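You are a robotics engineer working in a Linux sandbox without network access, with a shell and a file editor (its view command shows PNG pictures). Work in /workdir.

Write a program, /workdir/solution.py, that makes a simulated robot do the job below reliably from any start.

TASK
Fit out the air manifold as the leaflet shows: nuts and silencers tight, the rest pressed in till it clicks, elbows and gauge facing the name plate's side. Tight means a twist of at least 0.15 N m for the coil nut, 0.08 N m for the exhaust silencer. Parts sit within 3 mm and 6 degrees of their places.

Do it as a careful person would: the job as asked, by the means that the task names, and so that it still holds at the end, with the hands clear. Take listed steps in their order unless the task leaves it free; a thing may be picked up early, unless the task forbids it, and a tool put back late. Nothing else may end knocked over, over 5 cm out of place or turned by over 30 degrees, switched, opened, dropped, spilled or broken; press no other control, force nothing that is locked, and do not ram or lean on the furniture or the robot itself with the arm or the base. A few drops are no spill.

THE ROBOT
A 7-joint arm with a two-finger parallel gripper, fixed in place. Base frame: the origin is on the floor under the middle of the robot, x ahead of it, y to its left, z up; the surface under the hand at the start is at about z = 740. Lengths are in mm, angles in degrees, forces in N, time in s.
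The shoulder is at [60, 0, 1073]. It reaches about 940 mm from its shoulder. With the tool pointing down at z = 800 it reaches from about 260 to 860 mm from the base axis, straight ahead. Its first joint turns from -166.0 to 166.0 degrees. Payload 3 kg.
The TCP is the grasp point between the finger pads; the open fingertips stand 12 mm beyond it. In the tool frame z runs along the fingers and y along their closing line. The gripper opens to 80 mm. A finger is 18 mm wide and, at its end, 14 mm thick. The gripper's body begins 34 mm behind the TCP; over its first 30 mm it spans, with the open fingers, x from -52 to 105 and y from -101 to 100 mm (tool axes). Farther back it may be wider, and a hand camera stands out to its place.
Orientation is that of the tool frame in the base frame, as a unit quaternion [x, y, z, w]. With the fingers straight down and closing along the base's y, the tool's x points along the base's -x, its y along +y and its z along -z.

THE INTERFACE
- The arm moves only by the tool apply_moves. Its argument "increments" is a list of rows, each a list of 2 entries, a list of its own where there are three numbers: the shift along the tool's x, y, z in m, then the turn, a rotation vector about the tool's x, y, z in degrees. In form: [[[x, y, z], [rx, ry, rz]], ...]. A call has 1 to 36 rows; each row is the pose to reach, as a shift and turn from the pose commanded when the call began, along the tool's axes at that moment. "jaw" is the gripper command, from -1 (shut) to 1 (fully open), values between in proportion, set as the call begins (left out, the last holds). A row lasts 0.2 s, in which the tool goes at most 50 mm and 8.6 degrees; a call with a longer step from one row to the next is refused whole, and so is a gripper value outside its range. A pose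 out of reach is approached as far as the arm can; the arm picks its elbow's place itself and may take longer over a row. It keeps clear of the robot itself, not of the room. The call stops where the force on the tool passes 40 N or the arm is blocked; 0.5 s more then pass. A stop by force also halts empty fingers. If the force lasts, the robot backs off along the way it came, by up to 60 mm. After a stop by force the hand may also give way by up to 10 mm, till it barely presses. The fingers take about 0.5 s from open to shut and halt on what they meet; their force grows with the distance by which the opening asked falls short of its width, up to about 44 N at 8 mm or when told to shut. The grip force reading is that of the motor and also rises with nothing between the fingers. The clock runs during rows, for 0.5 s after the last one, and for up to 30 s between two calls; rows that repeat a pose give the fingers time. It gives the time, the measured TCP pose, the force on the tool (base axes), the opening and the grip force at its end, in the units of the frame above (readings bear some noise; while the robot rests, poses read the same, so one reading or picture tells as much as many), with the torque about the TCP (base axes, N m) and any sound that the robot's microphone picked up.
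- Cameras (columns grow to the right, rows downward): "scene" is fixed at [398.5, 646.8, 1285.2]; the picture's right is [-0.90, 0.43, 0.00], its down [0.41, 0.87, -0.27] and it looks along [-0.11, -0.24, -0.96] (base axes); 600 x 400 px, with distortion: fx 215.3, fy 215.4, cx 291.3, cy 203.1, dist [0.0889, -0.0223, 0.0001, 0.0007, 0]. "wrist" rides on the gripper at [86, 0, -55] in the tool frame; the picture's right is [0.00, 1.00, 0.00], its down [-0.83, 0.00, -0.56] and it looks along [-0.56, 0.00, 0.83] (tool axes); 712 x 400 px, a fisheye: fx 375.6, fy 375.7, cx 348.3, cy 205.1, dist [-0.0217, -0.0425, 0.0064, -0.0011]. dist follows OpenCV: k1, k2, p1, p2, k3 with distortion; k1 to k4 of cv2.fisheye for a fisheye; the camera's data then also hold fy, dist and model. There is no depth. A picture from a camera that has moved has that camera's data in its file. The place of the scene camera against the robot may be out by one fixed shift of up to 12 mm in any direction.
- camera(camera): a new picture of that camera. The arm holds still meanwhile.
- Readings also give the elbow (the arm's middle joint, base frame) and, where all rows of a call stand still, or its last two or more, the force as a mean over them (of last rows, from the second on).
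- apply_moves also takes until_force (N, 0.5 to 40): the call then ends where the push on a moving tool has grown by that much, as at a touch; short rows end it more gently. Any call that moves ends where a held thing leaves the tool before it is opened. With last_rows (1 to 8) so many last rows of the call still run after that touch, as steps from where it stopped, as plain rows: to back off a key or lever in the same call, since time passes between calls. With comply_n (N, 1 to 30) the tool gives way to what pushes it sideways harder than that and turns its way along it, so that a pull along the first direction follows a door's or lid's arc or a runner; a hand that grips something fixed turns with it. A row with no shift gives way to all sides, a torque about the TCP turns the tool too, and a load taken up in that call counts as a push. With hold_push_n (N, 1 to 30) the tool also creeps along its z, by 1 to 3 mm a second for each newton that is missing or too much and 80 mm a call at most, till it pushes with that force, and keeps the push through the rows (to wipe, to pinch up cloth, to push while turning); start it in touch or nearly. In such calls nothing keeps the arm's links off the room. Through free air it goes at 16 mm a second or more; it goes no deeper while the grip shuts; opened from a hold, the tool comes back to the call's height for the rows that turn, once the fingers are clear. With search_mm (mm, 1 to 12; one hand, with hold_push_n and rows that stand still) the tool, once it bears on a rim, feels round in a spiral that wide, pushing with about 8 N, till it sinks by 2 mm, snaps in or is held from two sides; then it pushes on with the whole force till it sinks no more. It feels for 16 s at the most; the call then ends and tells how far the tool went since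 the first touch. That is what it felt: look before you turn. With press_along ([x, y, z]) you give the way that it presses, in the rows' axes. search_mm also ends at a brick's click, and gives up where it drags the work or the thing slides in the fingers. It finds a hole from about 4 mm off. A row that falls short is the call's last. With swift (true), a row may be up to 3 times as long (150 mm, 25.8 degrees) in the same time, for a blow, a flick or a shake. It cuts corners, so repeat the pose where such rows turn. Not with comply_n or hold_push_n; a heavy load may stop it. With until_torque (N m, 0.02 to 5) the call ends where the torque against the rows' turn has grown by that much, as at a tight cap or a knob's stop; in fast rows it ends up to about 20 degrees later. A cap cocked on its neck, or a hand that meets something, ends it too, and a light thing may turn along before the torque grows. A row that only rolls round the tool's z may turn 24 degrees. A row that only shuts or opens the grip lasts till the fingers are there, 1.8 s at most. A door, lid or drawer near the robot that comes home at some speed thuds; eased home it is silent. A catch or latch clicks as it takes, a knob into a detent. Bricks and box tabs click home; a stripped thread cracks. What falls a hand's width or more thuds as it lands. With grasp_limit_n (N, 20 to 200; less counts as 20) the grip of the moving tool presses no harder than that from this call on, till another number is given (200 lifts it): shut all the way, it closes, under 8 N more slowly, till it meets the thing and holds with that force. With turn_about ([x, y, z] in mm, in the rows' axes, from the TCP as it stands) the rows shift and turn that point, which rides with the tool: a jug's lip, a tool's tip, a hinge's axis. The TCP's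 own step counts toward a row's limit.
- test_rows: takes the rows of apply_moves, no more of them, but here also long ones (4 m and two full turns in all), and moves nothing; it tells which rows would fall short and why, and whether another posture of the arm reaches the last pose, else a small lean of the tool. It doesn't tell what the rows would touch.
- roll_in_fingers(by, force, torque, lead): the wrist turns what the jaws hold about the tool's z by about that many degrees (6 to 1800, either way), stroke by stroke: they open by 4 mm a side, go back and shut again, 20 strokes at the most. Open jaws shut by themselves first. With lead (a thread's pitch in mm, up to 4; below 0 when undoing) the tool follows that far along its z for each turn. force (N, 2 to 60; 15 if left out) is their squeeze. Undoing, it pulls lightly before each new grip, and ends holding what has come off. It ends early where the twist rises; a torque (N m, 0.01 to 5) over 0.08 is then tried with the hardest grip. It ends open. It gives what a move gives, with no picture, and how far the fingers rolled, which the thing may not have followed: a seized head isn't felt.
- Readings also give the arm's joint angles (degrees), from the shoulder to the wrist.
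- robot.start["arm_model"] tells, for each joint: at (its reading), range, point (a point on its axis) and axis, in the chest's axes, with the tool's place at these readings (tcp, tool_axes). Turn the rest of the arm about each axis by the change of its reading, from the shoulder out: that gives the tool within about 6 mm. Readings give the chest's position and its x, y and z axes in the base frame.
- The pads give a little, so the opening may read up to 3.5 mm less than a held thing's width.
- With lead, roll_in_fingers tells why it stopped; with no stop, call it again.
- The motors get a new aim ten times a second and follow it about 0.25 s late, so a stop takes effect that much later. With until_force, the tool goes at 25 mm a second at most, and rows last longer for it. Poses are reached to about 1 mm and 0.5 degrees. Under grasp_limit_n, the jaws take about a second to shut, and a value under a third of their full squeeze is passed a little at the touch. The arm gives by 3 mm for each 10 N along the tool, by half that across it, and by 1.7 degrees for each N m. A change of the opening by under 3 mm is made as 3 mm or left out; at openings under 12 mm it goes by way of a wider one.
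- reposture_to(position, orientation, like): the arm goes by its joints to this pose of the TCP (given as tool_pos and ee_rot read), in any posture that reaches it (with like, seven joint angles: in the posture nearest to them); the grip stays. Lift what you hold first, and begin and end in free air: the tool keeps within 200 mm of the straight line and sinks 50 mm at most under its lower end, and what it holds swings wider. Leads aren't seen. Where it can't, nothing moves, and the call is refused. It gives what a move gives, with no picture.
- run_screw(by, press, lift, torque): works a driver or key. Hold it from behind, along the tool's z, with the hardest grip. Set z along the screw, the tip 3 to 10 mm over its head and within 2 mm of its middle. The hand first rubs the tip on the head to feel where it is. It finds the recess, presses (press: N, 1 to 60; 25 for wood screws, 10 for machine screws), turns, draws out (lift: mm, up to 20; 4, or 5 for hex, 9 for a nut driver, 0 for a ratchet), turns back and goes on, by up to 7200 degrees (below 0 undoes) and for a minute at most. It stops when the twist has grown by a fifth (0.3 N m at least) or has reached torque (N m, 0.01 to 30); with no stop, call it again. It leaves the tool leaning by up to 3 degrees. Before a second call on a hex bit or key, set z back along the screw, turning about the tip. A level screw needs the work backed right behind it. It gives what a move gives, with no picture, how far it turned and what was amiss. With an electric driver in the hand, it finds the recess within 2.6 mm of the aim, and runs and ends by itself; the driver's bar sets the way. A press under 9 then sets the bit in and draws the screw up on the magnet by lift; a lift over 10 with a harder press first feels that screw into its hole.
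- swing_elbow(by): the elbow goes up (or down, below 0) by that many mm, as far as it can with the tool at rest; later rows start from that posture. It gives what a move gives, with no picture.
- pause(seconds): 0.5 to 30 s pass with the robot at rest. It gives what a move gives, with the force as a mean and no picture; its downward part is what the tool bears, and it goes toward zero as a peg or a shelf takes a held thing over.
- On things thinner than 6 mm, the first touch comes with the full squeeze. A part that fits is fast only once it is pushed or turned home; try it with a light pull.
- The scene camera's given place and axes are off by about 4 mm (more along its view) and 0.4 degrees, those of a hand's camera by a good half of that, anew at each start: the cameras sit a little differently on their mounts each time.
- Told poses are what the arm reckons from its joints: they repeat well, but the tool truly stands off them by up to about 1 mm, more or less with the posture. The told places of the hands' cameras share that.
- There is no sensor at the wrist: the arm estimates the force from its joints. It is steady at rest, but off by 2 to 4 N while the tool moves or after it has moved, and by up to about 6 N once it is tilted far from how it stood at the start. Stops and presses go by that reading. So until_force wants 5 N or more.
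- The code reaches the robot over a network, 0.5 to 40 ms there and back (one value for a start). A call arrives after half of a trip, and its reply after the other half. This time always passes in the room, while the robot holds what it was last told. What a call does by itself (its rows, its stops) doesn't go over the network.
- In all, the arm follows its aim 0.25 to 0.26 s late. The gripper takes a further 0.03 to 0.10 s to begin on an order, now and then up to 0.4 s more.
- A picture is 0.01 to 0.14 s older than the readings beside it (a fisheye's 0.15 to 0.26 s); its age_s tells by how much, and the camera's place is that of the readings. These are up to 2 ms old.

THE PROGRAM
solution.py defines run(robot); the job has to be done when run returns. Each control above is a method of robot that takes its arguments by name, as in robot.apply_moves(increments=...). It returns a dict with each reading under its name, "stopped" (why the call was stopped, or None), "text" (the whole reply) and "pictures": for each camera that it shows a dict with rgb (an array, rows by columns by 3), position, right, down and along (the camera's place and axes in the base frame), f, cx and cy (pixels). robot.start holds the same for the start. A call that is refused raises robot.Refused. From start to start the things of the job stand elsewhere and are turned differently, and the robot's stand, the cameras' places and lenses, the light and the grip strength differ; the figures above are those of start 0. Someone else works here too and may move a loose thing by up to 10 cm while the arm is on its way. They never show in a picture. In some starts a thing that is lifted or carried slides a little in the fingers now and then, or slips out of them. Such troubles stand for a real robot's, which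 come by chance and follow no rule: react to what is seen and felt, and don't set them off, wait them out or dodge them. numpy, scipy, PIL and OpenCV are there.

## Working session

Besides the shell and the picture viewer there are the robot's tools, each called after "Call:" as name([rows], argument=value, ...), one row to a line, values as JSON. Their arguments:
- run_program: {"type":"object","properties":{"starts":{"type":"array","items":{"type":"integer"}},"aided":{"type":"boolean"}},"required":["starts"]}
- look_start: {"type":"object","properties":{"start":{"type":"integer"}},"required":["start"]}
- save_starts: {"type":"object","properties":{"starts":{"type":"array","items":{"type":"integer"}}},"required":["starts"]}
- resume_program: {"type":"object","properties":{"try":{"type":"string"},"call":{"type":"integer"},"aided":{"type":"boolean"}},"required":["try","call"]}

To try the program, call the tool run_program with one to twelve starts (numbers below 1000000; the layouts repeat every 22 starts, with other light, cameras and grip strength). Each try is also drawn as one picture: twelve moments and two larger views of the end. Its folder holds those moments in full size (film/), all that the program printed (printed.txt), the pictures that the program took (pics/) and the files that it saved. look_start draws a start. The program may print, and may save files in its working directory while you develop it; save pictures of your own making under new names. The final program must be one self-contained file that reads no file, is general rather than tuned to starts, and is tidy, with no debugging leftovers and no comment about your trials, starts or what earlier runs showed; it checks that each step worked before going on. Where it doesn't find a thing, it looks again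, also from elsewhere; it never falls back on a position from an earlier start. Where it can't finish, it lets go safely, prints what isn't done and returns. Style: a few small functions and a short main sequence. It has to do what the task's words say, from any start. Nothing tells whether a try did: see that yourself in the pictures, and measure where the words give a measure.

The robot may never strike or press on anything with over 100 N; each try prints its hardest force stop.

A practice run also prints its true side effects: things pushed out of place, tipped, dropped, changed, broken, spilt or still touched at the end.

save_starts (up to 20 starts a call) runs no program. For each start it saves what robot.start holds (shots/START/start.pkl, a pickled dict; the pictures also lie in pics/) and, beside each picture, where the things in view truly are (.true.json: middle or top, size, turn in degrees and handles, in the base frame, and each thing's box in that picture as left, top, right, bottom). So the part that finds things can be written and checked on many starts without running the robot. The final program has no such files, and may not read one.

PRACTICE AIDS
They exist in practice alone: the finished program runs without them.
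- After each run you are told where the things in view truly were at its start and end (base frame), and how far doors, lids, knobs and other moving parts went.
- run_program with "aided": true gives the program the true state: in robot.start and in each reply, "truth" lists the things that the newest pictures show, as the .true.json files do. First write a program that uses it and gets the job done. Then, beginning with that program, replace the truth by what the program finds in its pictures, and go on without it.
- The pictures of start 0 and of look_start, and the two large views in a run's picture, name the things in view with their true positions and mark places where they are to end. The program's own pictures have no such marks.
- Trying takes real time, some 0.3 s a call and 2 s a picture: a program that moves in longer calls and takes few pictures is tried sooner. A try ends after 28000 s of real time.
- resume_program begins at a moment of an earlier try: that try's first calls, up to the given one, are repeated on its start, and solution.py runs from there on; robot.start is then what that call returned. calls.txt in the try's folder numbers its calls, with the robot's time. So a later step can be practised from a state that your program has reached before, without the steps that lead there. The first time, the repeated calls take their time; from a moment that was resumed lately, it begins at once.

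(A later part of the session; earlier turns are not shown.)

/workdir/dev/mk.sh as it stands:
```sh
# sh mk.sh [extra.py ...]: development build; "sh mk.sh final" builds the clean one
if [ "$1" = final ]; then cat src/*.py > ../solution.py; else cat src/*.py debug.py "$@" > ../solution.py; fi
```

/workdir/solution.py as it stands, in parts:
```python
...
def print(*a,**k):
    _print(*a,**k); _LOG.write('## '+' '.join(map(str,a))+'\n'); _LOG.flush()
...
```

Call:
run_program(starts=[165,166,167,168,169,170,171,172,173,174,175])

```text
start 165: the program ran to its end; ended at 2824 s after 1039 calls; force stops 0; side effects: none; picture: runs/043_start165/film.png
truly, at the start (base frame, mm): manifold block middle [549.0, 526.0, 777.0], turned -42.0 degrees; solenoid coil middle [406.0, 364.0, 756.0], turned 59.0 degrees; solenoid coil middle [602.0, 264.0, 756.0], turned -14.0 degrees; solenoid coil middle [634.0, 146.0, 756.0], turned 154.0 degrees; coil nut middle [405.0, 437.0, 746.0], turned 36.0 degrees; coil plug middle [378.0, 486.0, 753.0], turned 56.0 degrees; elbow fitting middle [340.0, 549.0, 747.0], turned 26.0 degrees; blanking cap middle [118.0, 614.0, 747.0], turned 126.0 degrees; coil nut middle [474.0, 452.0, 746.0], turned -11.0 degrees; coil plug middle [885.0, 263.0, 753.0], turned -151.0 degrees; elbow fitting middle [169.0, 685.0, 747.0], turned -3.0 degrees; blanking cap middle [195.0, 578.0, 747.0], turned 52.0 degrees; coil nut middle [655.0, 378.0, 746.0], turned 45.0 degrees; coil plug middle [684.0, 244.0, 753.0], turned 64.0 degrees; elbow fitting middle [594.0, 609.0, 747.0], turned -100.0 degrees; blanking cap middle [290.0, 428.0, 747.0], turned 58.0 degrees
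truly, at the end (base frame, mm): manifold block middle [549.0, 526.0, 777.0], turned -42.0 degrees; solenoid coil middle [522.0, 591.0, 790.0], turned -42.0 degrees; solenoid coil middle [569.0, 548.0, 790.0], turned -42.0 degrees; solenoid coil middle [616.0, 505.0, 790.0], turned -42.0 degrees; coil nut middle [606.0, 494.0, 812.0], turned 76.0 degrees; coil plug middle [535.0, 606.0, 797.0], turned -42.0 degrees; elbow fitting middle [562.0, 469.0, 779.0], turned -42.0 degrees; blanking cap middle [543.0, 496.0, 775.0], turned 171.0 degrees; coil nut middle [511.0, 580.0, 812.0], turned 96.0 degrees; coil plug middle [629.0, 520.0, 798.0], turned -42.0 degrees; elbow fitting middle [467.0, 555.0, 779.0], turned -42.0 degrees; blanking cap middle [496.0, 539.0, 775.0], turned 171.0 degrees; coil nut middle [558.0, 537.0, 812.0], turned 63.0 degrees; coil plug middle [582.0, 563.0, 797.0], turned -42.0 degrees; elbow fitting middle [514.0, 512.0, 779.0], turned -42.0 degrees; blanking cap middle [591.0, 453.0, 775.0], turned 170.0 degrees
survey 124.9 cpu 125 fix [ 0.7  1.6  2.4 -0.2 -0.1 -0. ] parts 18 {}
Trying again: the nut does not lie as it did.
The manifold is fitted out.
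end t 2823.9 cpu 700 calls 1040

start 166: the program ran to its end; ended at 2794 s after 1033 calls; force stops 0; side effects: none; picture: runs/043_start166/film.png
truly, at the start (base frame, mm): manifold block middle [659.0, 100.0, 777.0], turned 98.0 degrees; solenoid coil middle [648.0, -349.0, 756.0], turned 26.0 degrees; solenoid coil middle [512.0, 168.0, 756.0], turned 87.0 degrees; solenoid coil middle [529.0, 96.0, 756.0], turned -11.0 degrees; coil nut middle [797.0, -195.0, 746.0], turned -144.0 degrees; coil plug middle [442.0, 42.0, 753.0], turned -146.0 degrees; elbow fitting middle [426.0, 533.0, 747.0], turned 80.0 degrees; blanking cap middle [534.0, 218.0, 747.0], turned 63.0 degrees; coil nut middle [461.0, -86.0, 746.0], turned 117.0 degrees; coil plug middle [470.0, -16.0, 753.0], turned -86.0 degrees; elbow fitting middle [792.0, 391.0, 747.0], turned 178.0 degrees; blanking cap middle [550.0, 272.0, 747.0], turned -41.0 degrees; coil nut middle [374.0, -248.0, 746.0], turned -57.0 degrees; coil plug middle [574.0, -198.0, 753.0], turned 146.0 degrees; elbow fitting middle [524.0, 460.0, 747.0], turned 48.0 degrees; blanking cap middle [459.0, 279.0, 747.0], turned 61.0 degrees
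truly, at the end (base frame, mm): manifold block middle [657.0, 99.0, 777.0], turned 99.0 degrees; solenoid coil middle [619.0, 158.0, 790.0], turned 99.0 degrees; solenoid coil middle [638.0, 31.0, 790.0], turned 99.0 degrees; solenoid coil middle [629.0, 94.0, 790.0], turned 99.0 degrees; coil nut middle [643.0, 97.0, 812.0], turned -93.0 degrees; coil plug middle [600.0, 155.0, 798.0], turned 99.0 degrees; elbow fitting middle [703.0, 25.0, 779.0], turned 99.0 degrees; blanking cap middle [671.0, 182.0, 775.0], turned 139.0 degrees; coil nut middle [653.0, 33.0, 812.0], turned 179.0 degrees; coil plug middle [619.0, 28.0, 798.0], turned 99.0 degrees; elbow fitting middle [693.0, 88.0, 779.0], turned 99.0 degrees; blanking cap middle [690.0, 55.0, 775.0], turned 132.0 degrees; coil nut middle [634.0, 160.0, 812.0], turned 56.0 degrees; coil plug middle [609.0, 91.0, 798.0], turned 99.0 degrees; elbow fitting middle [684.0, 151.0, 779.0], turned 99.0 degrees; blanking cap middle [681.0, 118.0, 775.0], turned 117.0 degrees
survey 129.4 cpu 128 fix [ 1.3  0.7  2.4  0.1  0.1 -0.1] parts 18 {}
The manifold is fitted out.
end t 2794.2 cpu 606 calls 1032

start 167: the program ran to its end; ended at 3202 s after 1196 calls; force stops 0; side effects: none; picture: runs/043_start167/film.png
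truly, at the start (base frame, mm): manifold block middle [527.0, 484.0, 777.0], turned -45.0 degrees; solenoid coil middle [403.0, 454.0, 756.0], turned 90.0 degrees; solenoid coil middle [464.0, 294.0, 756.0], turned 48.0 degrees; solenoid coil middle [633.0, 270.0, 756.0], turned -132.0 degrees; coil nut middle [441.0, 394.0, 746.0], turned 47.0 degrees; coil plug middle [475.0, 167.0, 753.0], turned 75.0 degrees; elbow fitting middle [251.0, 423.0, 747.0], turned 91.0 degrees; blanking cap middle [109.0, 532.0, 747.0], turned -83.0 degrees; coil nut middle [783.0, 180.0, 746.0], turned 55.0 degrees; coil plug middle [812.0, 368.0, 753.0], turned 126.0 degrees; elbow fitting middle [391.0, 353.0, 747.0], turned 42.0 degrees; blanking cap middle [343.0, 485.0, 747.0], turned -169.0 degrees; coil nut middle [588.0, 168.0, 746.0], turned -49.0 degrees; coil plug middle [539.0, 299.0, 753.0], turned -73.0 degrees; elbow fitting middle [116.0, 753.0, 747.0], turned -170.0 degrees; blanking cap middle [229.0, 476.0, 747.0], turned 119.0 degrees
truly, at the end (base frame, mm): manifold block middle [526.0, 484.0, 777.0], turned -45.0 degrees; solenoid coil middle [547.0, 504.0, 790.0], turned -45.0 degrees; solenoid coil middle [502.0, 549.0, 790.0], turned -45.0 degrees; solenoid coil middle [592.0, 458.0, 790.0], turned -45.0 degrees; coil nut middle [536.0, 493.0, 812.0], turned 165.0 degrees; coil plug middle [560.0, 518.0, 798.0], turned -45.0 degrees; elbow fitting middle [491.0, 471.0, 779.0], turned -45.0 degrees; blanking cap middle [474.0, 499.0, 775.0], turned 155.0 degrees; coil nut middle [581.0, 448.0, 812.0], turned 161.0 degrees; coil plug middle [606.0, 472.0, 797.0], turned -45.0 degrees; elbow fitting middle [446.0, 516.0, 779.0], turned -45.0 degrees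; blanking cap middle [519.0, 454.0, 775.0], turned 11.0 degrees; coil nut middle [491.0, 539.0, 812.0], turned -16.0 degrees; coil plug middle [516.0, 563.0, 798.0], turned -45.0 degrees; elbow fitting middle [536.0, 426.0, 779.0], turned -45.0 degrees; blanking cap middle [564.0, 409.0, 775.0], turned 31.0 degrees
survey 122.4 cpu 127 fix [ 3.4  1.5 -2.5 -0.3 -0.   0. ] parts 18 {}
Trying again: the silencer slipped out of the fingers.
Trying again: the silencer does not lie as it did.
Trying again: the silencer slipped out of the fingers.
Trying again: the elbow did not go into its hole.
Trying again: the elbow slipped out of the fingers.
Trying again: the cap slipped out of the fingers.
Trying again: the cap slipped out of the fingers.
The manifold is fitted out.
end t 3201.6 cpu 893 calls 1197

start 168: the program ran to its end; ended at 3291 s after 1116 calls; force stops 0; side effects: none; picture: runs/043_start168/film.png
truly, at the start (base frame, mm): manifold block middle [615.0, 478.0, 777.0], turned -42.0 degrees; solenoid coil middle [589.0, 129.0, 756.0], turned 0.0 degrees; solenoid coil middle [757.0, 91.0, 756.0], turned 177.0 degrees; solenoid coil middle [537.0, 384.0, 756.0], turned 15.0 degrees; coil nut middle [688.0, 10.0, 746.0], turned 124.0 degrees; coil plug middle [853.0, 110.0, 753.0], turned -179.0 degrees; elbow fitting middle [480.0, 665.0, 747.0], turned 31.0 degrees; blanking cap middle [222.0, 744.0, 747.0], turned 100.0 degrees; coil nut middle [434.0, 322.0, 746.0], turned -114.0 degrees; coil plug middle [565.0, 310.0, 753.0], turned 124.0 degrees; elbow fitting middle [436.0, 777.0, 747.0], turned 37.0 degrees; blanking cap middle [229.0, 433.0, 747.0], turned -23.0 degrees; coil nut middle [498.0, 248.0, 746.0], turned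 -92.0 degrees; coil plug middle [833.0, 326.0, 753.0], turned -88.0 degrees; elbow fitting middle [490.0, 444.0, 747.0], turned -39.0 degrees; blanking cap middle [408.0, 411.0, 747.0], turned -128.0 degrees
truly, at the end (base frame, mm): manifold block middle [616.0, 477.0, 777.0], turned -42.0 degrees; solenoid coil middle [683.0, 456.0, 790.0], turned -42.0 degrees; solenoid coil middle [588.0, 542.0, 790.0], turned -42.0 degrees; solenoid coil middle [635.0, 499.0, 790.0], turned -42.0 degrees; coil nut middle [578.0, 530.0, 812.0], turned -118.0 degrees; coil plug middle [601.0, 556.0, 798.0], turned -42.0 degrees; elbow fitting middle [581.0, 463.0, 779.0], turned -42.0 degrees; blanking cap middle [658.0, 404.0, 775.0], turned 135.0 degrees; coil nut middle [625.0, 488.0, 812.0], turned -66.0 degrees; coil plug middle [648.0, 513.0, 797.0], turned -42.0 degrees; elbow fitting middle [629.0, 420.0, 779.0], turned -42.0 degrees; blanking cap middle [563.0, 490.0, 775.0], turned -5.0 degrees; coil nut middle [673.0, 445.0, 812.0], turned 2.0 degrees; coil plug middle [696.0, 471.0, 797.0], turned -42.0 degrees; elbow fitting middle [534.0, 505.0, 779.0], turned -42.0 degrees; blanking cap middle [610.0, 447.0, 775.0], turned 0.0 degrees
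survey 124.2 cpu 119 fix [-0.5  0.6 -0.1  0.2  0.1 -0.1] parts 18 {}
Trying again: the silencer does not lie as it did.
Trying again: the silencer did not take its thread.
The manifold is fitted out.
end t 3290.8 cpu 1653 calls 1117

start 169: the program ran to its end; ended at 2929 s after 1053 calls; force stops 0; side effects: none; picture: runs/043_start169/film.png
truly, at the start (base frame, mm): manifold block middle [456.0, 484.0, 777.0], turned -45.0 degrees; solenoid coil middle [465.0, 333.0, 756.0], turned 122.0 degrees; solenoid coil middle [812.0, 209.0, 756.0], turned -50.0 degrees; solenoid coil middle [606.0, 224.0, 756.0], turned 174.0 degrees; coil nut middle [708.0, 135.0, 746.0], turned 160.0 degrees; coil plug middle [332.0, 290.0, 753.0], turned -77.0 degrees; elbow fitting middle [259.0, 522.0, 747.0], turned -60.0 degrees; blanking cap middle [355.0, 683.0, 747.0], turned -121.0 degrees; coil nut middle [422.0, 115.0, 746.0], turned -168.0 degrees; coil plug middle [758.0, 377.0, 753.0], turned 179.0 degrees; elbow fitting middle [382.0, 447.0, 747.0], turned -16.0 degrees; blanking cap middle [336.0, 475.0, 747.0], turned 49.0 degrees; coil nut middle [755.0, 455.0, 746.0], turned 95.0 degrees; coil plug middle [459.0, 193.0, 753.0], turned -156.0 degrees; elbow fitting middle [410.0, 655.0, 747.0], turned -167.0 degrees; blanking cap middle [491.0, 608.0, 747.0], turned 179.0 degrees
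truly, at the end (base frame, mm): manifold block middle [456.0, 484.0, 777.0], turned -45.0 degrees; solenoid coil middle [477.0, 505.0, 790.0], turned -45.0 degrees; solenoid coil middle [522.0, 460.0, 790.0], turned -45.0 degrees; solenoid coil middle [432.0, 550.0, 790.0], turned -45.0 degrees; coil nut middle [466.0, 494.0, 812.0], turned -95.0 degrees; coil plug middle [446.0, 564.0, 798.0], turned -45.0 degrees; elbow fitting middle [421.0, 472.0, 779.0], turned -45.0 degrees; blanking cap middle [494.0, 409.0, 775.0], turned 151.0 degrees; coil nut middle [421.0, 539.0, 812.0], turned -73.0 degrees; coil plug middle [536.0, 474.0, 798.0], turned -45.0 degrees; elbow fitting middle [376.0, 517.0, 779.0], turned -45.0 degrees; blanking cap middle [449.0, 455.0, 775.0], turned 154.0 degrees; coil nut middle [511.0, 449.0, 812.0], turned -116.0 degrees; coil plug middle [491.0, 519.0, 798.0], turned -45.0 degrees; elbow fitting middle [466.0, 426.0, 779.0], turned -44.0 degrees; blanking cap middle [404.0, 500.0, 775.0], turned 156.0 degrees
survey 123.0 cpu 132 fix [ 2.4  0.6  0.1 -0.1  0.1 -0.2] parts 18 {}
The manifold is fitted out.
end t 2929.5 cpu 875 calls 1054

start 170: the program ran to its end; ended at 2727 s after 1009 calls; force stops 1, the hardest at 40 N; side effects: none; picture: runs/043_start170/film.png
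truly, at the start (base frame, mm): manifold block middle [491.0, 449.0, 777.0], turned -45.0 degrees; solenoid coil middle [639.0, 436.0, 756.0], turned -2.0 degrees; solenoid coil middle [632.0, 174.0, 756.0], turned -111.0 degrees; solenoid coil middle [664.0, 19.0, 756.0], turned 76.0 degrees; coil nut middle [515.0, 113.0, 746.0], turned -77.0 degrees; coil plug middle [703.0, 369.0, 753.0], turned -137.0 degrees; elbow fitting middle [384.0, 760.0, 747.0], turned -138.0 degrees; blanking cap middle [376.0, 392.0, 747.0], turned 71.0 degrees; coil nut middle [579.0, 138.0, 746.0], turned -144.0 degrees; coil plug middle [562.0, 221.0, 753.0], turned 146.0 degrees; elbow fitting middle [398.0, 358.0, 747.0], turned 3.0 degrees; blanking cap middle [157.0, 556.0, 747.0], turned 45.0 degrees; coil nut middle [354.0, 182.0, 746.0], turned 9.0 degrees; coil plug middle [703.0, 150.0, 753.0], turned -84.0 degrees; elbow fitting middle [223.0, 494.0, 747.0], turned 8.0 degrees; blanking cap middle [366.0, 693.0, 747.0], turned -59.0 degrees
truly, at the end (base frame, mm): manifold block middle [491.0, 448.0, 777.0], turned -45.0 degrees; solenoid coil middle [467.0, 513.0, 790.0], turned -45.0 degrees; solenoid coil middle [512.0, 468.0, 790.0], turned -45.0 degrees; solenoid coil middle [556.0, 422.0, 790.0], turned -45.0 degrees; coil nut middle [456.0, 503.0, 812.0], turned 21.0 degrees; coil plug middle [570.0, 436.0, 797.0], turned -45.0 degrees; elbow fitting middle [500.0, 390.0, 779.0], turned -45.0 degrees; blanking cap middle [484.0, 418.0, 775.0], turned 69.0 degrees; coil nut middle [501.0, 458.0, 812.0], turned -126.0 degrees; coil plug middle [526.0, 482.0, 798.0], turned -45.0 degrees; elbow fitting middle [455.0, 435.0, 779.0], turned -46.0 degrees; blanking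 cap middle [439.0, 464.0, 775.0], turned 144.0 degrees; coil nut middle [546.0, 412.0, 812.0], turned 58.0 degrees; coil plug middle [481.0, 527.0, 798.0], turned -46.0 degrees; elbow fitting middle [410.0, 481.0, 779.0], turned -45.0 degrees; blanking cap middle [529.0, 373.0, 775.0], turned 145.0 degrees
survey 121.7 cpu 122 fix [-3.3  1.2  3.1  0.2  0.2  0.2] parts 18 {}
The manifold is fitted out.
end t 2727.1 cpu 581 calls 1008

start 171: the program ran to its end; ended at 2965 s after 1124 calls; force stops 0; side effects: none; picture: runs/043_start171/film.png
truly, at the start (base frame, mm): manifold block middle [431.0, 452.0, 777.0], turned 31.0 degrees; solenoid coil middle [671.0, 178.0, 756.0], turned 163.0 degrees; solenoid coil middle [514.0, 183.0, 756.0], turned 92.0 degrees; solenoid coil middle [732.0, 78.0, 756.0], turned -123.0 degrees; coil nut middle [528.0, 378.0, 746.0], turned -130.0 degrees; coil plug middle [614.0, 445.0, 753.0], turned -111.0 degrees; elbow fitting middle [295.0, 518.0, 747.0], turned -127.0 degrees; coil nut middle [695.0, 16.0, 746.0], turned 53.0 degrees; coil plug middle [556.0, 295.0, 753.0], turned 135.0 degrees; elbow fitting middle [136.0, 773.0, 747.0], turned -9.0 degrees; blanking cap middle [424.0, 607.0, 747.0], turned -153.0 degrees; coil nut middle [620.0, 232.0, 746.0], turned 108.0 degrees; coil plug middle [573.0, 80.0, 753.0], turned 125.0 degrees; elbow fitting middle [100.0, 519.0, 747.0], turned -108.0 degrees; blanking cap middle [451.0, 681.0, 747.0], turned 176.0 degrees; pressure gauge middle [385.0, 806.0, 750.0], turned -139.0 degrees
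truly, at the end (base frame, mm): manifold block middle [429.0, 453.0, 777.0], turned 30.0 degrees; solenoid coil middle [415.0, 478.0, 790.0], turned 30.0 degrees; solenoid coil middle [470.0, 510.0, 790.0], turned 30.0 degrees; solenoid coil middle [360.0, 445.0, 790.0], turned 30.0 degrees; coil nut middle [477.0, 497.0, 812.0], turned -177.0 degrees; coil plug middle [460.0, 527.0, 798.0], turned 30.0 degrees; elbow fitting middle [488.0, 448.0, 779.0], turned 30.0 degrees; blanking cap middle [401.0, 406.0, 775.0], turned -116.0 degrees; coil nut middle [422.0, 465.0, 812.0], turned 105.0 degrees; coil plug middle [350.0, 462.0, 798.0], turned 30.0 degrees; elbow fitting middle [377.0, 383.0, 779.0], turned 31.0 degrees; blanking cap middle [456.0, 438.0, 775.0], turned -100.0 degrees; coil nut middle [367.0, 432.0, 812.0], turned 72.0 degrees; coil plug middle [405.0, 495.0, 798.0], turned 30.0 degrees; elbow fitting middle [433.0, 415.0, 779.0], turned 31.0 degrees; blanking cap middle [511.0, 471.0, 775.0], turned -119.0 degrees
survey 119.6 cpu 119 fix [-0.1 -0.7  4.4 -0.2  0.1 -0.1] parts 18 {}
Trying again: the silencer slipped out of the fingers.
Trying again: the hand met something on its way to the silencer.
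Trying again: the silencer does not lie as it did.
Trying again: the plug slipped out of the fingers.
Trying again: the plug slipped out of the fingers.
The manifold is fitted out.
end t 2965.3 cpu 672 calls 1125

start 172: the program ran to its end; ended at 2955 s after 1049 calls; force stops 0; side effects: none; picture: runs/043_start172/film.png
truly, at the start (base frame, mm): manifold block middle [475.0, 395.0, 777.0], turned 70.0 degrees; solenoid coil middle [700.0, -4.0, 756.0], turned -8.0 degrees; solenoid coil middle [797.0, 75.0, 756.0], turned 26.0 degrees; solenoid coil middle [535.0, 168.0, 756.0], turned -19.0 degrees; coil nut middle [623.0, 236.0, 746.0], turned 42.0 degrees; coil plug middle [789.0, 364.0, 753.0], turned 115.0 degrees; elbow fitting middle [435.0, 657.0, 747.0], turned 179.0 degrees; blanking cap middle [241.0, 529.0, 747.0], turned -108.0 degrees; coil nut middle [700.0, 90.0, 746.0], turned 60.0 degrees; coil plug middle [721.0, 181.0, 753.0], turned -8.0 degrees; elbow fitting middle [602.0, 553.0, 747.0], turned -34.0 degrees; blanking cap middle [338.0, 483.0, 747.0], turned -67.0 degrees; coil nut middle [677.0, 247.0, 746.0], turned 66.0 degrees; coil plug middle [870.0, 340.0, 753.0], turned 60.0 degrees; elbow fitting middle [388.0, 512.0, 747.0], turned -125.0 degrees; blanking cap middle [230.0, 449.0, 747.0], turned -17.0 degrees
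truly, at the end (base frame, mm): manifold block middle [474.0, 395.0, 777.0], turned 70.0 degrees; solenoid coil middle [425.0, 345.0, 790.0], turned 70.0 degrees; solenoid coil middle [447.0, 406.0, 790.0], turned 70.0 degrees; solenoid coil middle [469.0, 466.0, 790.0], turned 70.0 degrees; coil nut middle [461.0, 400.0, 812.0], turned 138.0 degrees; coil plug middle [407.0, 352.0, 798.0], turned 70.0 degrees; elbow fitting middle [478.0, 308.0, 779.0], turned 70.0 degrees; blanking cap middle [482.0, 341.0, 775.0], turned 104.0 degrees; coil nut middle [483.0, 460.0, 812.0], turned 126.0 degrees; coil plug middle [429.0, 412.0, 798.0], turned 70.0 degrees; elbow fitting middle [500.0, 368.0, 779.0], turned 69.0 degrees; blanking cap middle [526.0, 461.0, 775.0], turned -70.0 degrees; coil nut middle [439.0, 340.0, 812.0], turned 110.0 degrees; coil plug middle [451.0, 472.0, 798.0], turned 70.0 degrees; elbow fitting middle [523.0, 429.0, 779.0], turned 70.0 degrees; blanking cap middle [504.0, 401.0, 775.0], turned -70.0 degrees
survey 121.7 cpu 139 fix [ 0.5 -0.   3.  -0.2  0.1  0.1] parts 18 {}
Trying again: the coil does not lie as it did.
The manifold is fitted out.
end t 2955.1 cpu 885 calls 1049

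start 173: the program ran to its end; ended at 2832 s after 1009 calls; force stops 0; side effects: none; picture: runs/043_start173/film.png
truly, at the start (base frame, mm): manifold block middle [475.0, 423.0, 777.0], turned -39.0 degrees; solenoid coil middle [626.0, 52.0, 756.0], turned -122.0 degrees; solenoid coil middle [525.0, 112.0, 756.0], turned 82.0 degrees; solenoid coil middle [340.0, 143.0, 756.0], turned 111.0 degrees; coil nut middle [583.0, 209.0, 746.0], turned 155.0 degrees; coil plug middle [452.0, 244.0, 753.0], turned 117.0 degrees; elbow fitting middle [155.0, 469.0, 759.0], turned 137.0 degrees; coil nut middle [807.0, 195.0, 746.0], turned 32.0 degrees; coil plug middle [653.0, -39.0, 753.0], turned 114.0 degrees; elbow fitting middle [355.0, 396.0, 747.0], turned 41.0 degrees; blanking cap middle [402.0, 347.0, 747.0], turned -6.0 degrees; coil nut middle [666.0, 320.0, 746.0], turned 155.0 degrees; coil plug middle [491.0, 190.0, 753.0], turned 98.0 degrees; elbow fitting middle [284.0, 363.0, 747.0], turned 31.0 degrees; blanking cap middle [342.0, 310.0, 747.0], turned 140.0 degrees; pressure gauge middle [253.0, 665.0, 750.0], turned -134.0 degrees
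truly, at the end (base frame, mm): manifold block middle [476.0, 423.0, 777.0], turned -39.0 degrees; solenoid coil middle [544.0, 405.0, 790.0], turned -39.0 degrees; solenoid coil middle [445.0, 486.0, 790.0], turned -39.0 degrees; solenoid coil middle [495.0, 445.0, 790.0], turned -39.0 degrees; coil nut middle [485.0, 433.0, 812.0], turned -78.0 degrees; coil plug middle [556.0, 420.0, 798.0], turned -39.0 degrees; elbow fitting middle [492.0, 366.0, 779.0], turned -40.0 degrees; blanking cap middle [472.0, 392.0, 775.0], turned 29.0 degrees; coil nut middle [534.0, 393.0, 812.0], turned 150.0 degrees; coil plug middle [507.0, 460.0, 798.0], turned -39.0 degrees; elbow fitting middle [442.0, 406.0, 779.0], turned -39.0 degrees; blanking cap middle [521.0, 352.0, 775.0], turned -178.0 degrees; coil nut middle [435.0, 474.0, 812.0], turned -56.0 degrees; coil plug middle [457.0, 501.0, 798.0], turned -39.0 degrees; elbow fitting middle [392.0, 447.0, 779.0], turned -40.0 degrees; blanking cap middle [422.0, 433.0, 775.0], turned 21.0 degrees
survey 122.2 cpu 146 fix [-2.1 -0.   0.7 -0.1  0.1  0.1] parts 18 {}
The manifold is fitted out.
end t 2831.5 cpu 699 calls 1010

start 174: the program ran to its end; ended at 2823 s after 1050 calls; force stops 1, the hardest at 41 N; side effects: none; picture: runs/043_start174/film.png
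truly, at the start (base frame, mm): manifold block middle [340.0, 329.0, 777.0], turned 136.0 degrees; solenoid coil middle [748.0, 111.0, 756.0], turned 19.0 degrees; solenoid coil middle [701.0, 42.0, 756.0], turned 104.0 degrees; solenoid coil middle [603.0, 208.0, 756.0], turned -133.0 degrees; coil nut middle [386.0, 449.0, 746.0], turned -94.0 degrees; coil plug middle [458.0, 484.0, 753.0], turned -114.0 degrees; elbow fitting middle [168.0, 510.0, 747.0], turned -82.0 degrees; blanking cap middle [370.0, 574.0, 747.0], turned -92.0 degrees; coil nut middle [593.0, 141.0, 746.0], turned -170.0 degrees; coil plug middle [603.0, 455.0, 753.0], turned 43.0 degrees; elbow fitting middle [328.0, 481.0, 747.0], turned -32.0 degrees; blanking cap middle [481.0, 596.0, 747.0], turned -113.0 degrees; coil nut middle [839.0, 242.0, 746.0], turned 129.0 degrees; coil plug middle [476.0, 95.0, 753.0], turned -88.0 degrees; elbow fitting middle [103.0, 847.0, 747.0], turned -35.0 degrees; blanking cap middle [64.0, 483.0, 747.0], turned -4.0 degrees
truly, at the end (base frame, mm): manifold block middle [339.0, 328.0, 777.0], turned 136.0 degrees; solenoid coil middle [272.0, 351.0, 790.0], turned 136.0 degrees; solenoid coil middle [365.0, 263.0, 790.0], turned 136.0 degrees; solenoid coil middle [319.0, 307.0, 790.0], turned 137.0 degrees; coil nut middle [375.0, 273.0, 812.0], turned -133.0 degrees; coil plug middle [352.0, 249.0, 798.0], turned 136.0 degrees; elbow fitting middle [374.0, 341.0, 779.0], turned 136.0 degrees; blanking cap middle [391.0, 313.0, 775.0], turned -23.0 degrees; coil nut middle [329.0, 317.0, 812.0], turned -64.0 degrees; coil plug middle [259.0, 337.0, 798.0], turned 136.0 degrees; elbow fitting middle [327.0, 385.0, 779.0], turned 136.0 degrees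; blanking cap middle [299.0, 402.0, 775.0], turned -48.0 degrees; coil nut middle [283.0, 362.0, 812.0], turned 116.0 degrees; coil plug middle [305.0, 293.0, 798.0], turned 137.0 degrees; elbow fitting middle [420.0, 297.0, 779.0], turned 136.0 degrees; blanking cap middle [345.0, 357.0, 775.0], turned -10.0 degrees
survey 120.0 cpu 119 fix [ 1.7 -2.7  3.3 -0.2  0.4 -0. ] parts 18 {}
Trying again: the silencer did not take its thread.
Trying again: the plug does not lie as it did.
The manifold is fitted out.
end t 2822.7 cpu 576 calls 1050

start 175: the program ran to its end; ended at 2908 s after 1067 calls; force stops 1, the hardest at 40 N; side effects: none; picture: runs/043_start175/film.png
truly, at the start (base frame, mm): manifold block middle [472.0, 341.0, 777.0], turned -42.0 degrees; solenoid coil middle [295.0, 323.0, 756.0], turned -47.0 degrees; solenoid coil middle [555.0, 503.0, 756.0], turned -86.0 degrees; solenoid coil middle [579.0, 84.0, 756.0], turned 66.0 degrees; coil nut middle [329.0, 200.0, 746.0], turned -169.0 degrees; coil plug middle [881.0, 256.0, 753.0], turned -146.0 degrees; elbow fitting middle [122.0, 432.0, 747.0], turned 91.0 degrees; blanking cap middle [322.0, 468.0, 747.0], turned -67.0 degrees; coil nut middle [451.0, 191.0, 746.0], turned 55.0 degrees; coil plug middle [786.0, 452.0, 753.0], turned -24.0 degrees; elbow fitting middle [367.0, 540.0, 747.0], turned 64.0 degrees; blanking cap middle [202.0, 350.0, 747.0], turned -31.0 degrees; coil nut middle [658.0, 124.0, 746.0], turned 104.0 degrees; coil plug middle [508.0, 154.0, 753.0], turned -69.0 degrees; elbow fitting middle [322.0, 693.0, 747.0], turned -125.0 degrees; blanking cap middle [505.0, 554.0, 747.0], turned -146.0 degrees
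truly, at the end (base frame, mm): manifold block middle [472.0, 341.0, 777.0], turned -42.0 degrees; solenoid coil middle [492.0, 363.0, 790.0], turned -42.0 degrees; solenoid coil middle [444.0, 406.0, 790.0], turned -42.0 degrees; solenoid coil middle [539.0, 320.0, 790.0], turned -42.0 degrees; coil nut middle [434.0, 395.0, 812.0], turned -130.0 degrees; coil plug middle [458.0, 420.0, 797.0], turned -42.0 degrees; elbow fitting middle [437.0, 327.0, 779.0], turned -42.0 degrees; blanking cap middle [466.0, 311.0, 775.0], turned 158.0 degrees; coil nut middle [529.0, 308.0, 812.0], turned -173.0 degrees; coil plug middle [552.0, 334.0, 798.0], turned -43.0 degrees; elbow fitting middle [390.0, 370.0, 779.0], turned -42.0 degrees; blanking cap middle [419.0, 354.0, 775.0], turned 17.0 degrees; coil nut middle [481.0, 351.0, 812.0], turned -155.0 degrees; coil plug middle [505.0, 377.0, 798.0], turned -42.0 degrees; elbow fitting middle [484.0, 284.0, 779.0], turned -42.0 degrees; blanking cap middle [514.0, 268.0, 775.0], turned 155.0 degrees
survey 126.5 cpu 121 fix [-0.2  0.3  1.8  0.1 -0.   0.1] parts 18 {}
The manifold is fitted out.
end t 2907.8 cpu 615 calls 1068
```

```bash
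cd /workdir/dev; grep -c "leant on" ../runs/043*/log.txt | grep -v ":0"; grep -o -H "t[0-9.]* [a-z_<]* .*passed its limit at [0-9]* N" ../runs/04[13]*/log.txt | grep -v start164 | sed -E 's/.*runs\/([^/]*)\/log.txt:t[0-9.]* ([a-z_<]*) .*(gap [0-9.]*).*limit at/\1 \2 \3/' | cut -c1-100; grep -c "noway\|FAIL" /tmp/p1; for d in ../runs/043*; do echo -n "$(grep -c 'rose to the torque' $d/log.txt)/$(grep -c 'heard.*\(snap\|click\)' $d/log.txt) "; done; echo; cat t_end.py t_dial.py; ls ../runs/043_start175 | grep -v "^v[0-9]"; ls ../runs/043_start175/pics | tail -4; tail -3 ../runs/043_start175/calls.txt | cut -c1-200
```

```text
041_start162 push<press_home<seat_part gap 25.2 41 N
043_start170 push<press_home<seat_part gap 25.4 40 N
043_start174 screw_tight<seat_part<fit_part gap 13.9 41 N
043_start175 move<grip<take gap 23.9 40 N
0
5/10 5/10 5/10 5/10 5/10 5/10 5/10 5/10 5/10 5/10 5/10 
# t_end.py RUN : the last film frame and the last wrist picture of each start, side by side
import sys,glob,cv2,numpy as np
ims=[]
for r in sorted(glob.glob(f'/workdir/runs/{sys.argv[1]}_*'),key=lambda r:int(r.split('start')[1])):
    f=cv2.imread(r+'/film.png')[600:]; cv2.putText(f,r.split('/')[-1],(30,25),0,.7,(0,255,0),2); ims.append(cv2.resize(f,(960,300),interpolation=cv2.INTER_AREA))
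if len(ims)%2: ims.append(ims[0]*0)
cv2.imwrite('/tmp/a.png',np.vstack([np.hstack(ims[i:i+2]) for i in range(0,len(ims),2)]))
from lib import *
import glob as _g
ims=[]
for r in sorted(_g.glob(f'../runs/{sys.argv[1]}_*')):
    run=r.split('/')[-1]; n=numbers(run)[-1]; v,d=load_view(run,n); g=things_of(d['state']['fitted'])[-1]
    towards, steps = unit(carry(inv(g.pose), v.eye) - 33 * Z)[1], np.arange(-11, 12.0)
    face = np.stack(np.broadcast_arrays(steps, 10 * np.sign(towards), 33 + steps[:, None]), -1)
    grey = sample(v.rgb, v.project(carry(g.pose, face))).mean(-1)
    m=np.median(abs(grey - cv2.GaussianBlur(grey, (0, 0), 2.5)))
    im=v.rgb.copy(); im[:138,:138]=cv2.resize(grey,(138,138),interpolation=cv2.INTER_NEAREST)[...,None]
    ims.append(label(im,f'{run} tow {towards:.2f} print {m:.1f} mean {grey.mean():.0f}')); print(run,round(towards,2),round(m,2),grey.mean().round(),norm(v.eye-g.centre()).round())
sheet(ims,2,'/tmp/a.png')
calls.txt
film
film.png
final.pkl
log.txt
pics
printed.txt
solution.py
survey.pkl
983_wrist.json
983_wrist.png
993_wrist.json
993_wrist.png
1065 2906.6 s pause
1066 2906.6 s camera
1067 2907.8 s apply_moves
```

```bash
cd /workdir/dev && sh mk.sh final && sed -n 1,130p ../solution.py && python3 - <<'E'
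import ast,re,collections
s=open('/workdir/solution.py').read(); t=ast.parse(s)
w=collections.Counter(re.findall(r'\w+',s))
names={n.name for n in ast.walk(t) if isinstance(n,(ast.FunctionDef,ast.ClassDef))}|{n.id for n in ast.walk(t) if isinstance(n,ast.Name) and isinstance(n.ctx,ast.Store)}|{a.asname or a.name for n in ast.walk(t) if isinstance(n,(ast.Import,ast.ImportFrom)) for a in n.names}
print('unused',[n for n in names if w[n]<2])
for f in ast.walk(t):
    if isinstance(f,ast.FunctionDef):
        st={n.id for n in ast.walk(f) if isinstance(n,ast.Name) and isinstance(n.ctx,ast.Store)}|{a.arg for a in f.args.args}; ld={n.id for n in ast.walk(f) if isinstance(n,ast.Name) and isinstance(n.ctx,ast.Load)}
        if st-ld-{'_','self'}: print(f.name,st-ld-{'_','self'})
print(len(s.splitlines()),max(map(len,s.splitlines())),re.findall(r'open\(|pickle|truth|imwrite',s))
E
```

```text
"""Fits out the air manifold in the leaflet's order.

Lengths are in mm, angles in degrees; a pose is a 4 x 4 matrix in the base frame.
"""
from collections import Counter
from dataclasses import dataclass, replace
from itertools import islice, product
from operator import attrgetter, itemgetter

import cv2
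import numpy as np
from scipy.spatial import ConvexHull
from scipy.spatial.transform import Rotation

# ---------------------------------------------------------------- poses

X, Y, Z = np.eye(3)
norm = np.linalg.norm
inv = np.linalg.inv
first, cost_of = itemgetter(0), attrgetter("cost")


def pose(place=(0, 0, 0), axes=np.eye(3)):
    T = np.eye(4)
    T[:3, :3], T[:3, 3] = axes, place
    return T


def shift(x=0.0, y=0.0, z=0.0):
    return pose((x, y, z))


def turn(axis, angle=1.0):
    return pose(axes=cv2.Rodrigues(np.radians(np.multiply(axis, float(angle))))[0])


def carry(T, points):
    return np.asarray(points, float) @ T[:3, :3].T + T[:3, 3]


def raised(T, height):
    return shift(z=height) @ T


def nudged(T, twist):
    """T shifted by twist[:3] and turned about its own origin by twist[3:]."""
    return pose(T[:3, 3] + twist[:3], (turn(twist[3:]) @ T)[:3, :3])


def twist_between(A, B):
    rotation = Rotation.from_matrix(B[:3, :3] @ A[:3, :3].T)
    return np.r_[B[:3, 3] - A[:3, 3], rotation.as_rotvec(degrees=True)]


def heading(v):
    return np.degrees(np.arctan2(v[1], v[0]))


def unit(v):
    return v / np.maximum(norm(v, axis=-1, keepdims=True), 1e-9)


def angle_between(a, b):
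    return np.degrees(np.arccos(np.clip(unit(a) @ unit(b), -1, 1)))


def wrapped(angle):
    return (angle + 180) % 360 - 180


# ---------------------------------------------------------------- shapes

class Solid:
    """A convex piece of one colour, with points spread along its edges."""

    def __init__(self, colour, corners, at=np.eye(4), step=1.0):
        self.colour, self.corners = colour, carry(at, corners)
        self.centre = (self.corners.min(0) + self.corners.max(0)) / 2
        self.radius = norm(self.corners - self.centre, axis=1).max()
        hull = ConvexHull(self.corners)
        self.planes = np.unique(hull.equations.round(4), axis=0)
        samples = []
        for i, (facet, others) in enumerate(zip(hull.simplices, hull.neighbors)):
            for k, j in enumerate(others):
                n1, n2 = hull.equations[i, :3], hull.equations[j, :3]
                if i < j and n1 @ n2 < 0.999:
                    a, b = self.corners[np.delete(facet, k)]
                    count = max(1, round(norm(b - a) / step))
                    samples += [(a + (b - a) * (s + 0.5) / count, unit(b - a), n1, n2) for s in range(count)]
        self.edges = np.array(samples)

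    def depth(self, eye, rays):
        """How far each ray runs till it meets the solid."""
        slope = rays @ self.planes[:, :3].T
        t = -(self.planes[:, :3] @ eye + self.planes[:, 3]) / np.where(slope == 0, 1e-12, slope)
        enter, leave = np.where(slope < 0, t, 0).max(1), np.where(slope >= 0, t, np.inf).min(1)
        return np.where(enter < leave, enter, np.inf)


def rod(colour, *rings, sides=20, at=np.eye(4)):
    """A round or many-sided bar along z; each ring is (z, width)."""
    a = np.arange(sides) * 2 * np.pi / sides
    return Solid(colour, [(w / 2 * np.cos(t), w / 2 * np.sin(t), z) for z, w in rings for t in a], at)


def box(colour, xs, ys, zs, bevel=(0, 0, 0), at=np.eye(4), step=1.0):
    corners = np.array([(x, y, z) for x in xs for y in ys for z in zs], float)
    inward = np.sign(corners.mean(0) - corners) * bevel
    cut = [corners + inward * (1 - np.eye(3)[k]) for k in range(3) if bevel[k]]
    return Solid(colour, np.vstack(cut or [corners]), at, step)


def disc(colour, width, x, y, z, at=np.eye(4)):
    return rod(colour, (z - 0.1, width), (z + 0.05, width), at=at @ shift(x, y))


def stem(colour):
    return rod(colour, (-14, 6), (-13.2, 7.6), (0, 7.6))


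@dataclass(eq=False)
class Thing:
    name: str
    solids: list
    pose: np.ndarray
    blur: float = 0.0  # the distance from which a loose part was made out; infinite if a thing may have been moved
    doubts: int = 0  # how often it has been made out differently
    host: "Thing" = None  # the rack or the block in whose hole the hand has put it

    def corners(self):
unused ['run']
1503 120 ['open(', 'open(', 'open(', 'open(']
```

```bash
cd /workdir && cp solution.py dev/final_044.py && md5sum solution.py
```

```text
10208876248332a6a8e53199416c7a81  solution.py
```

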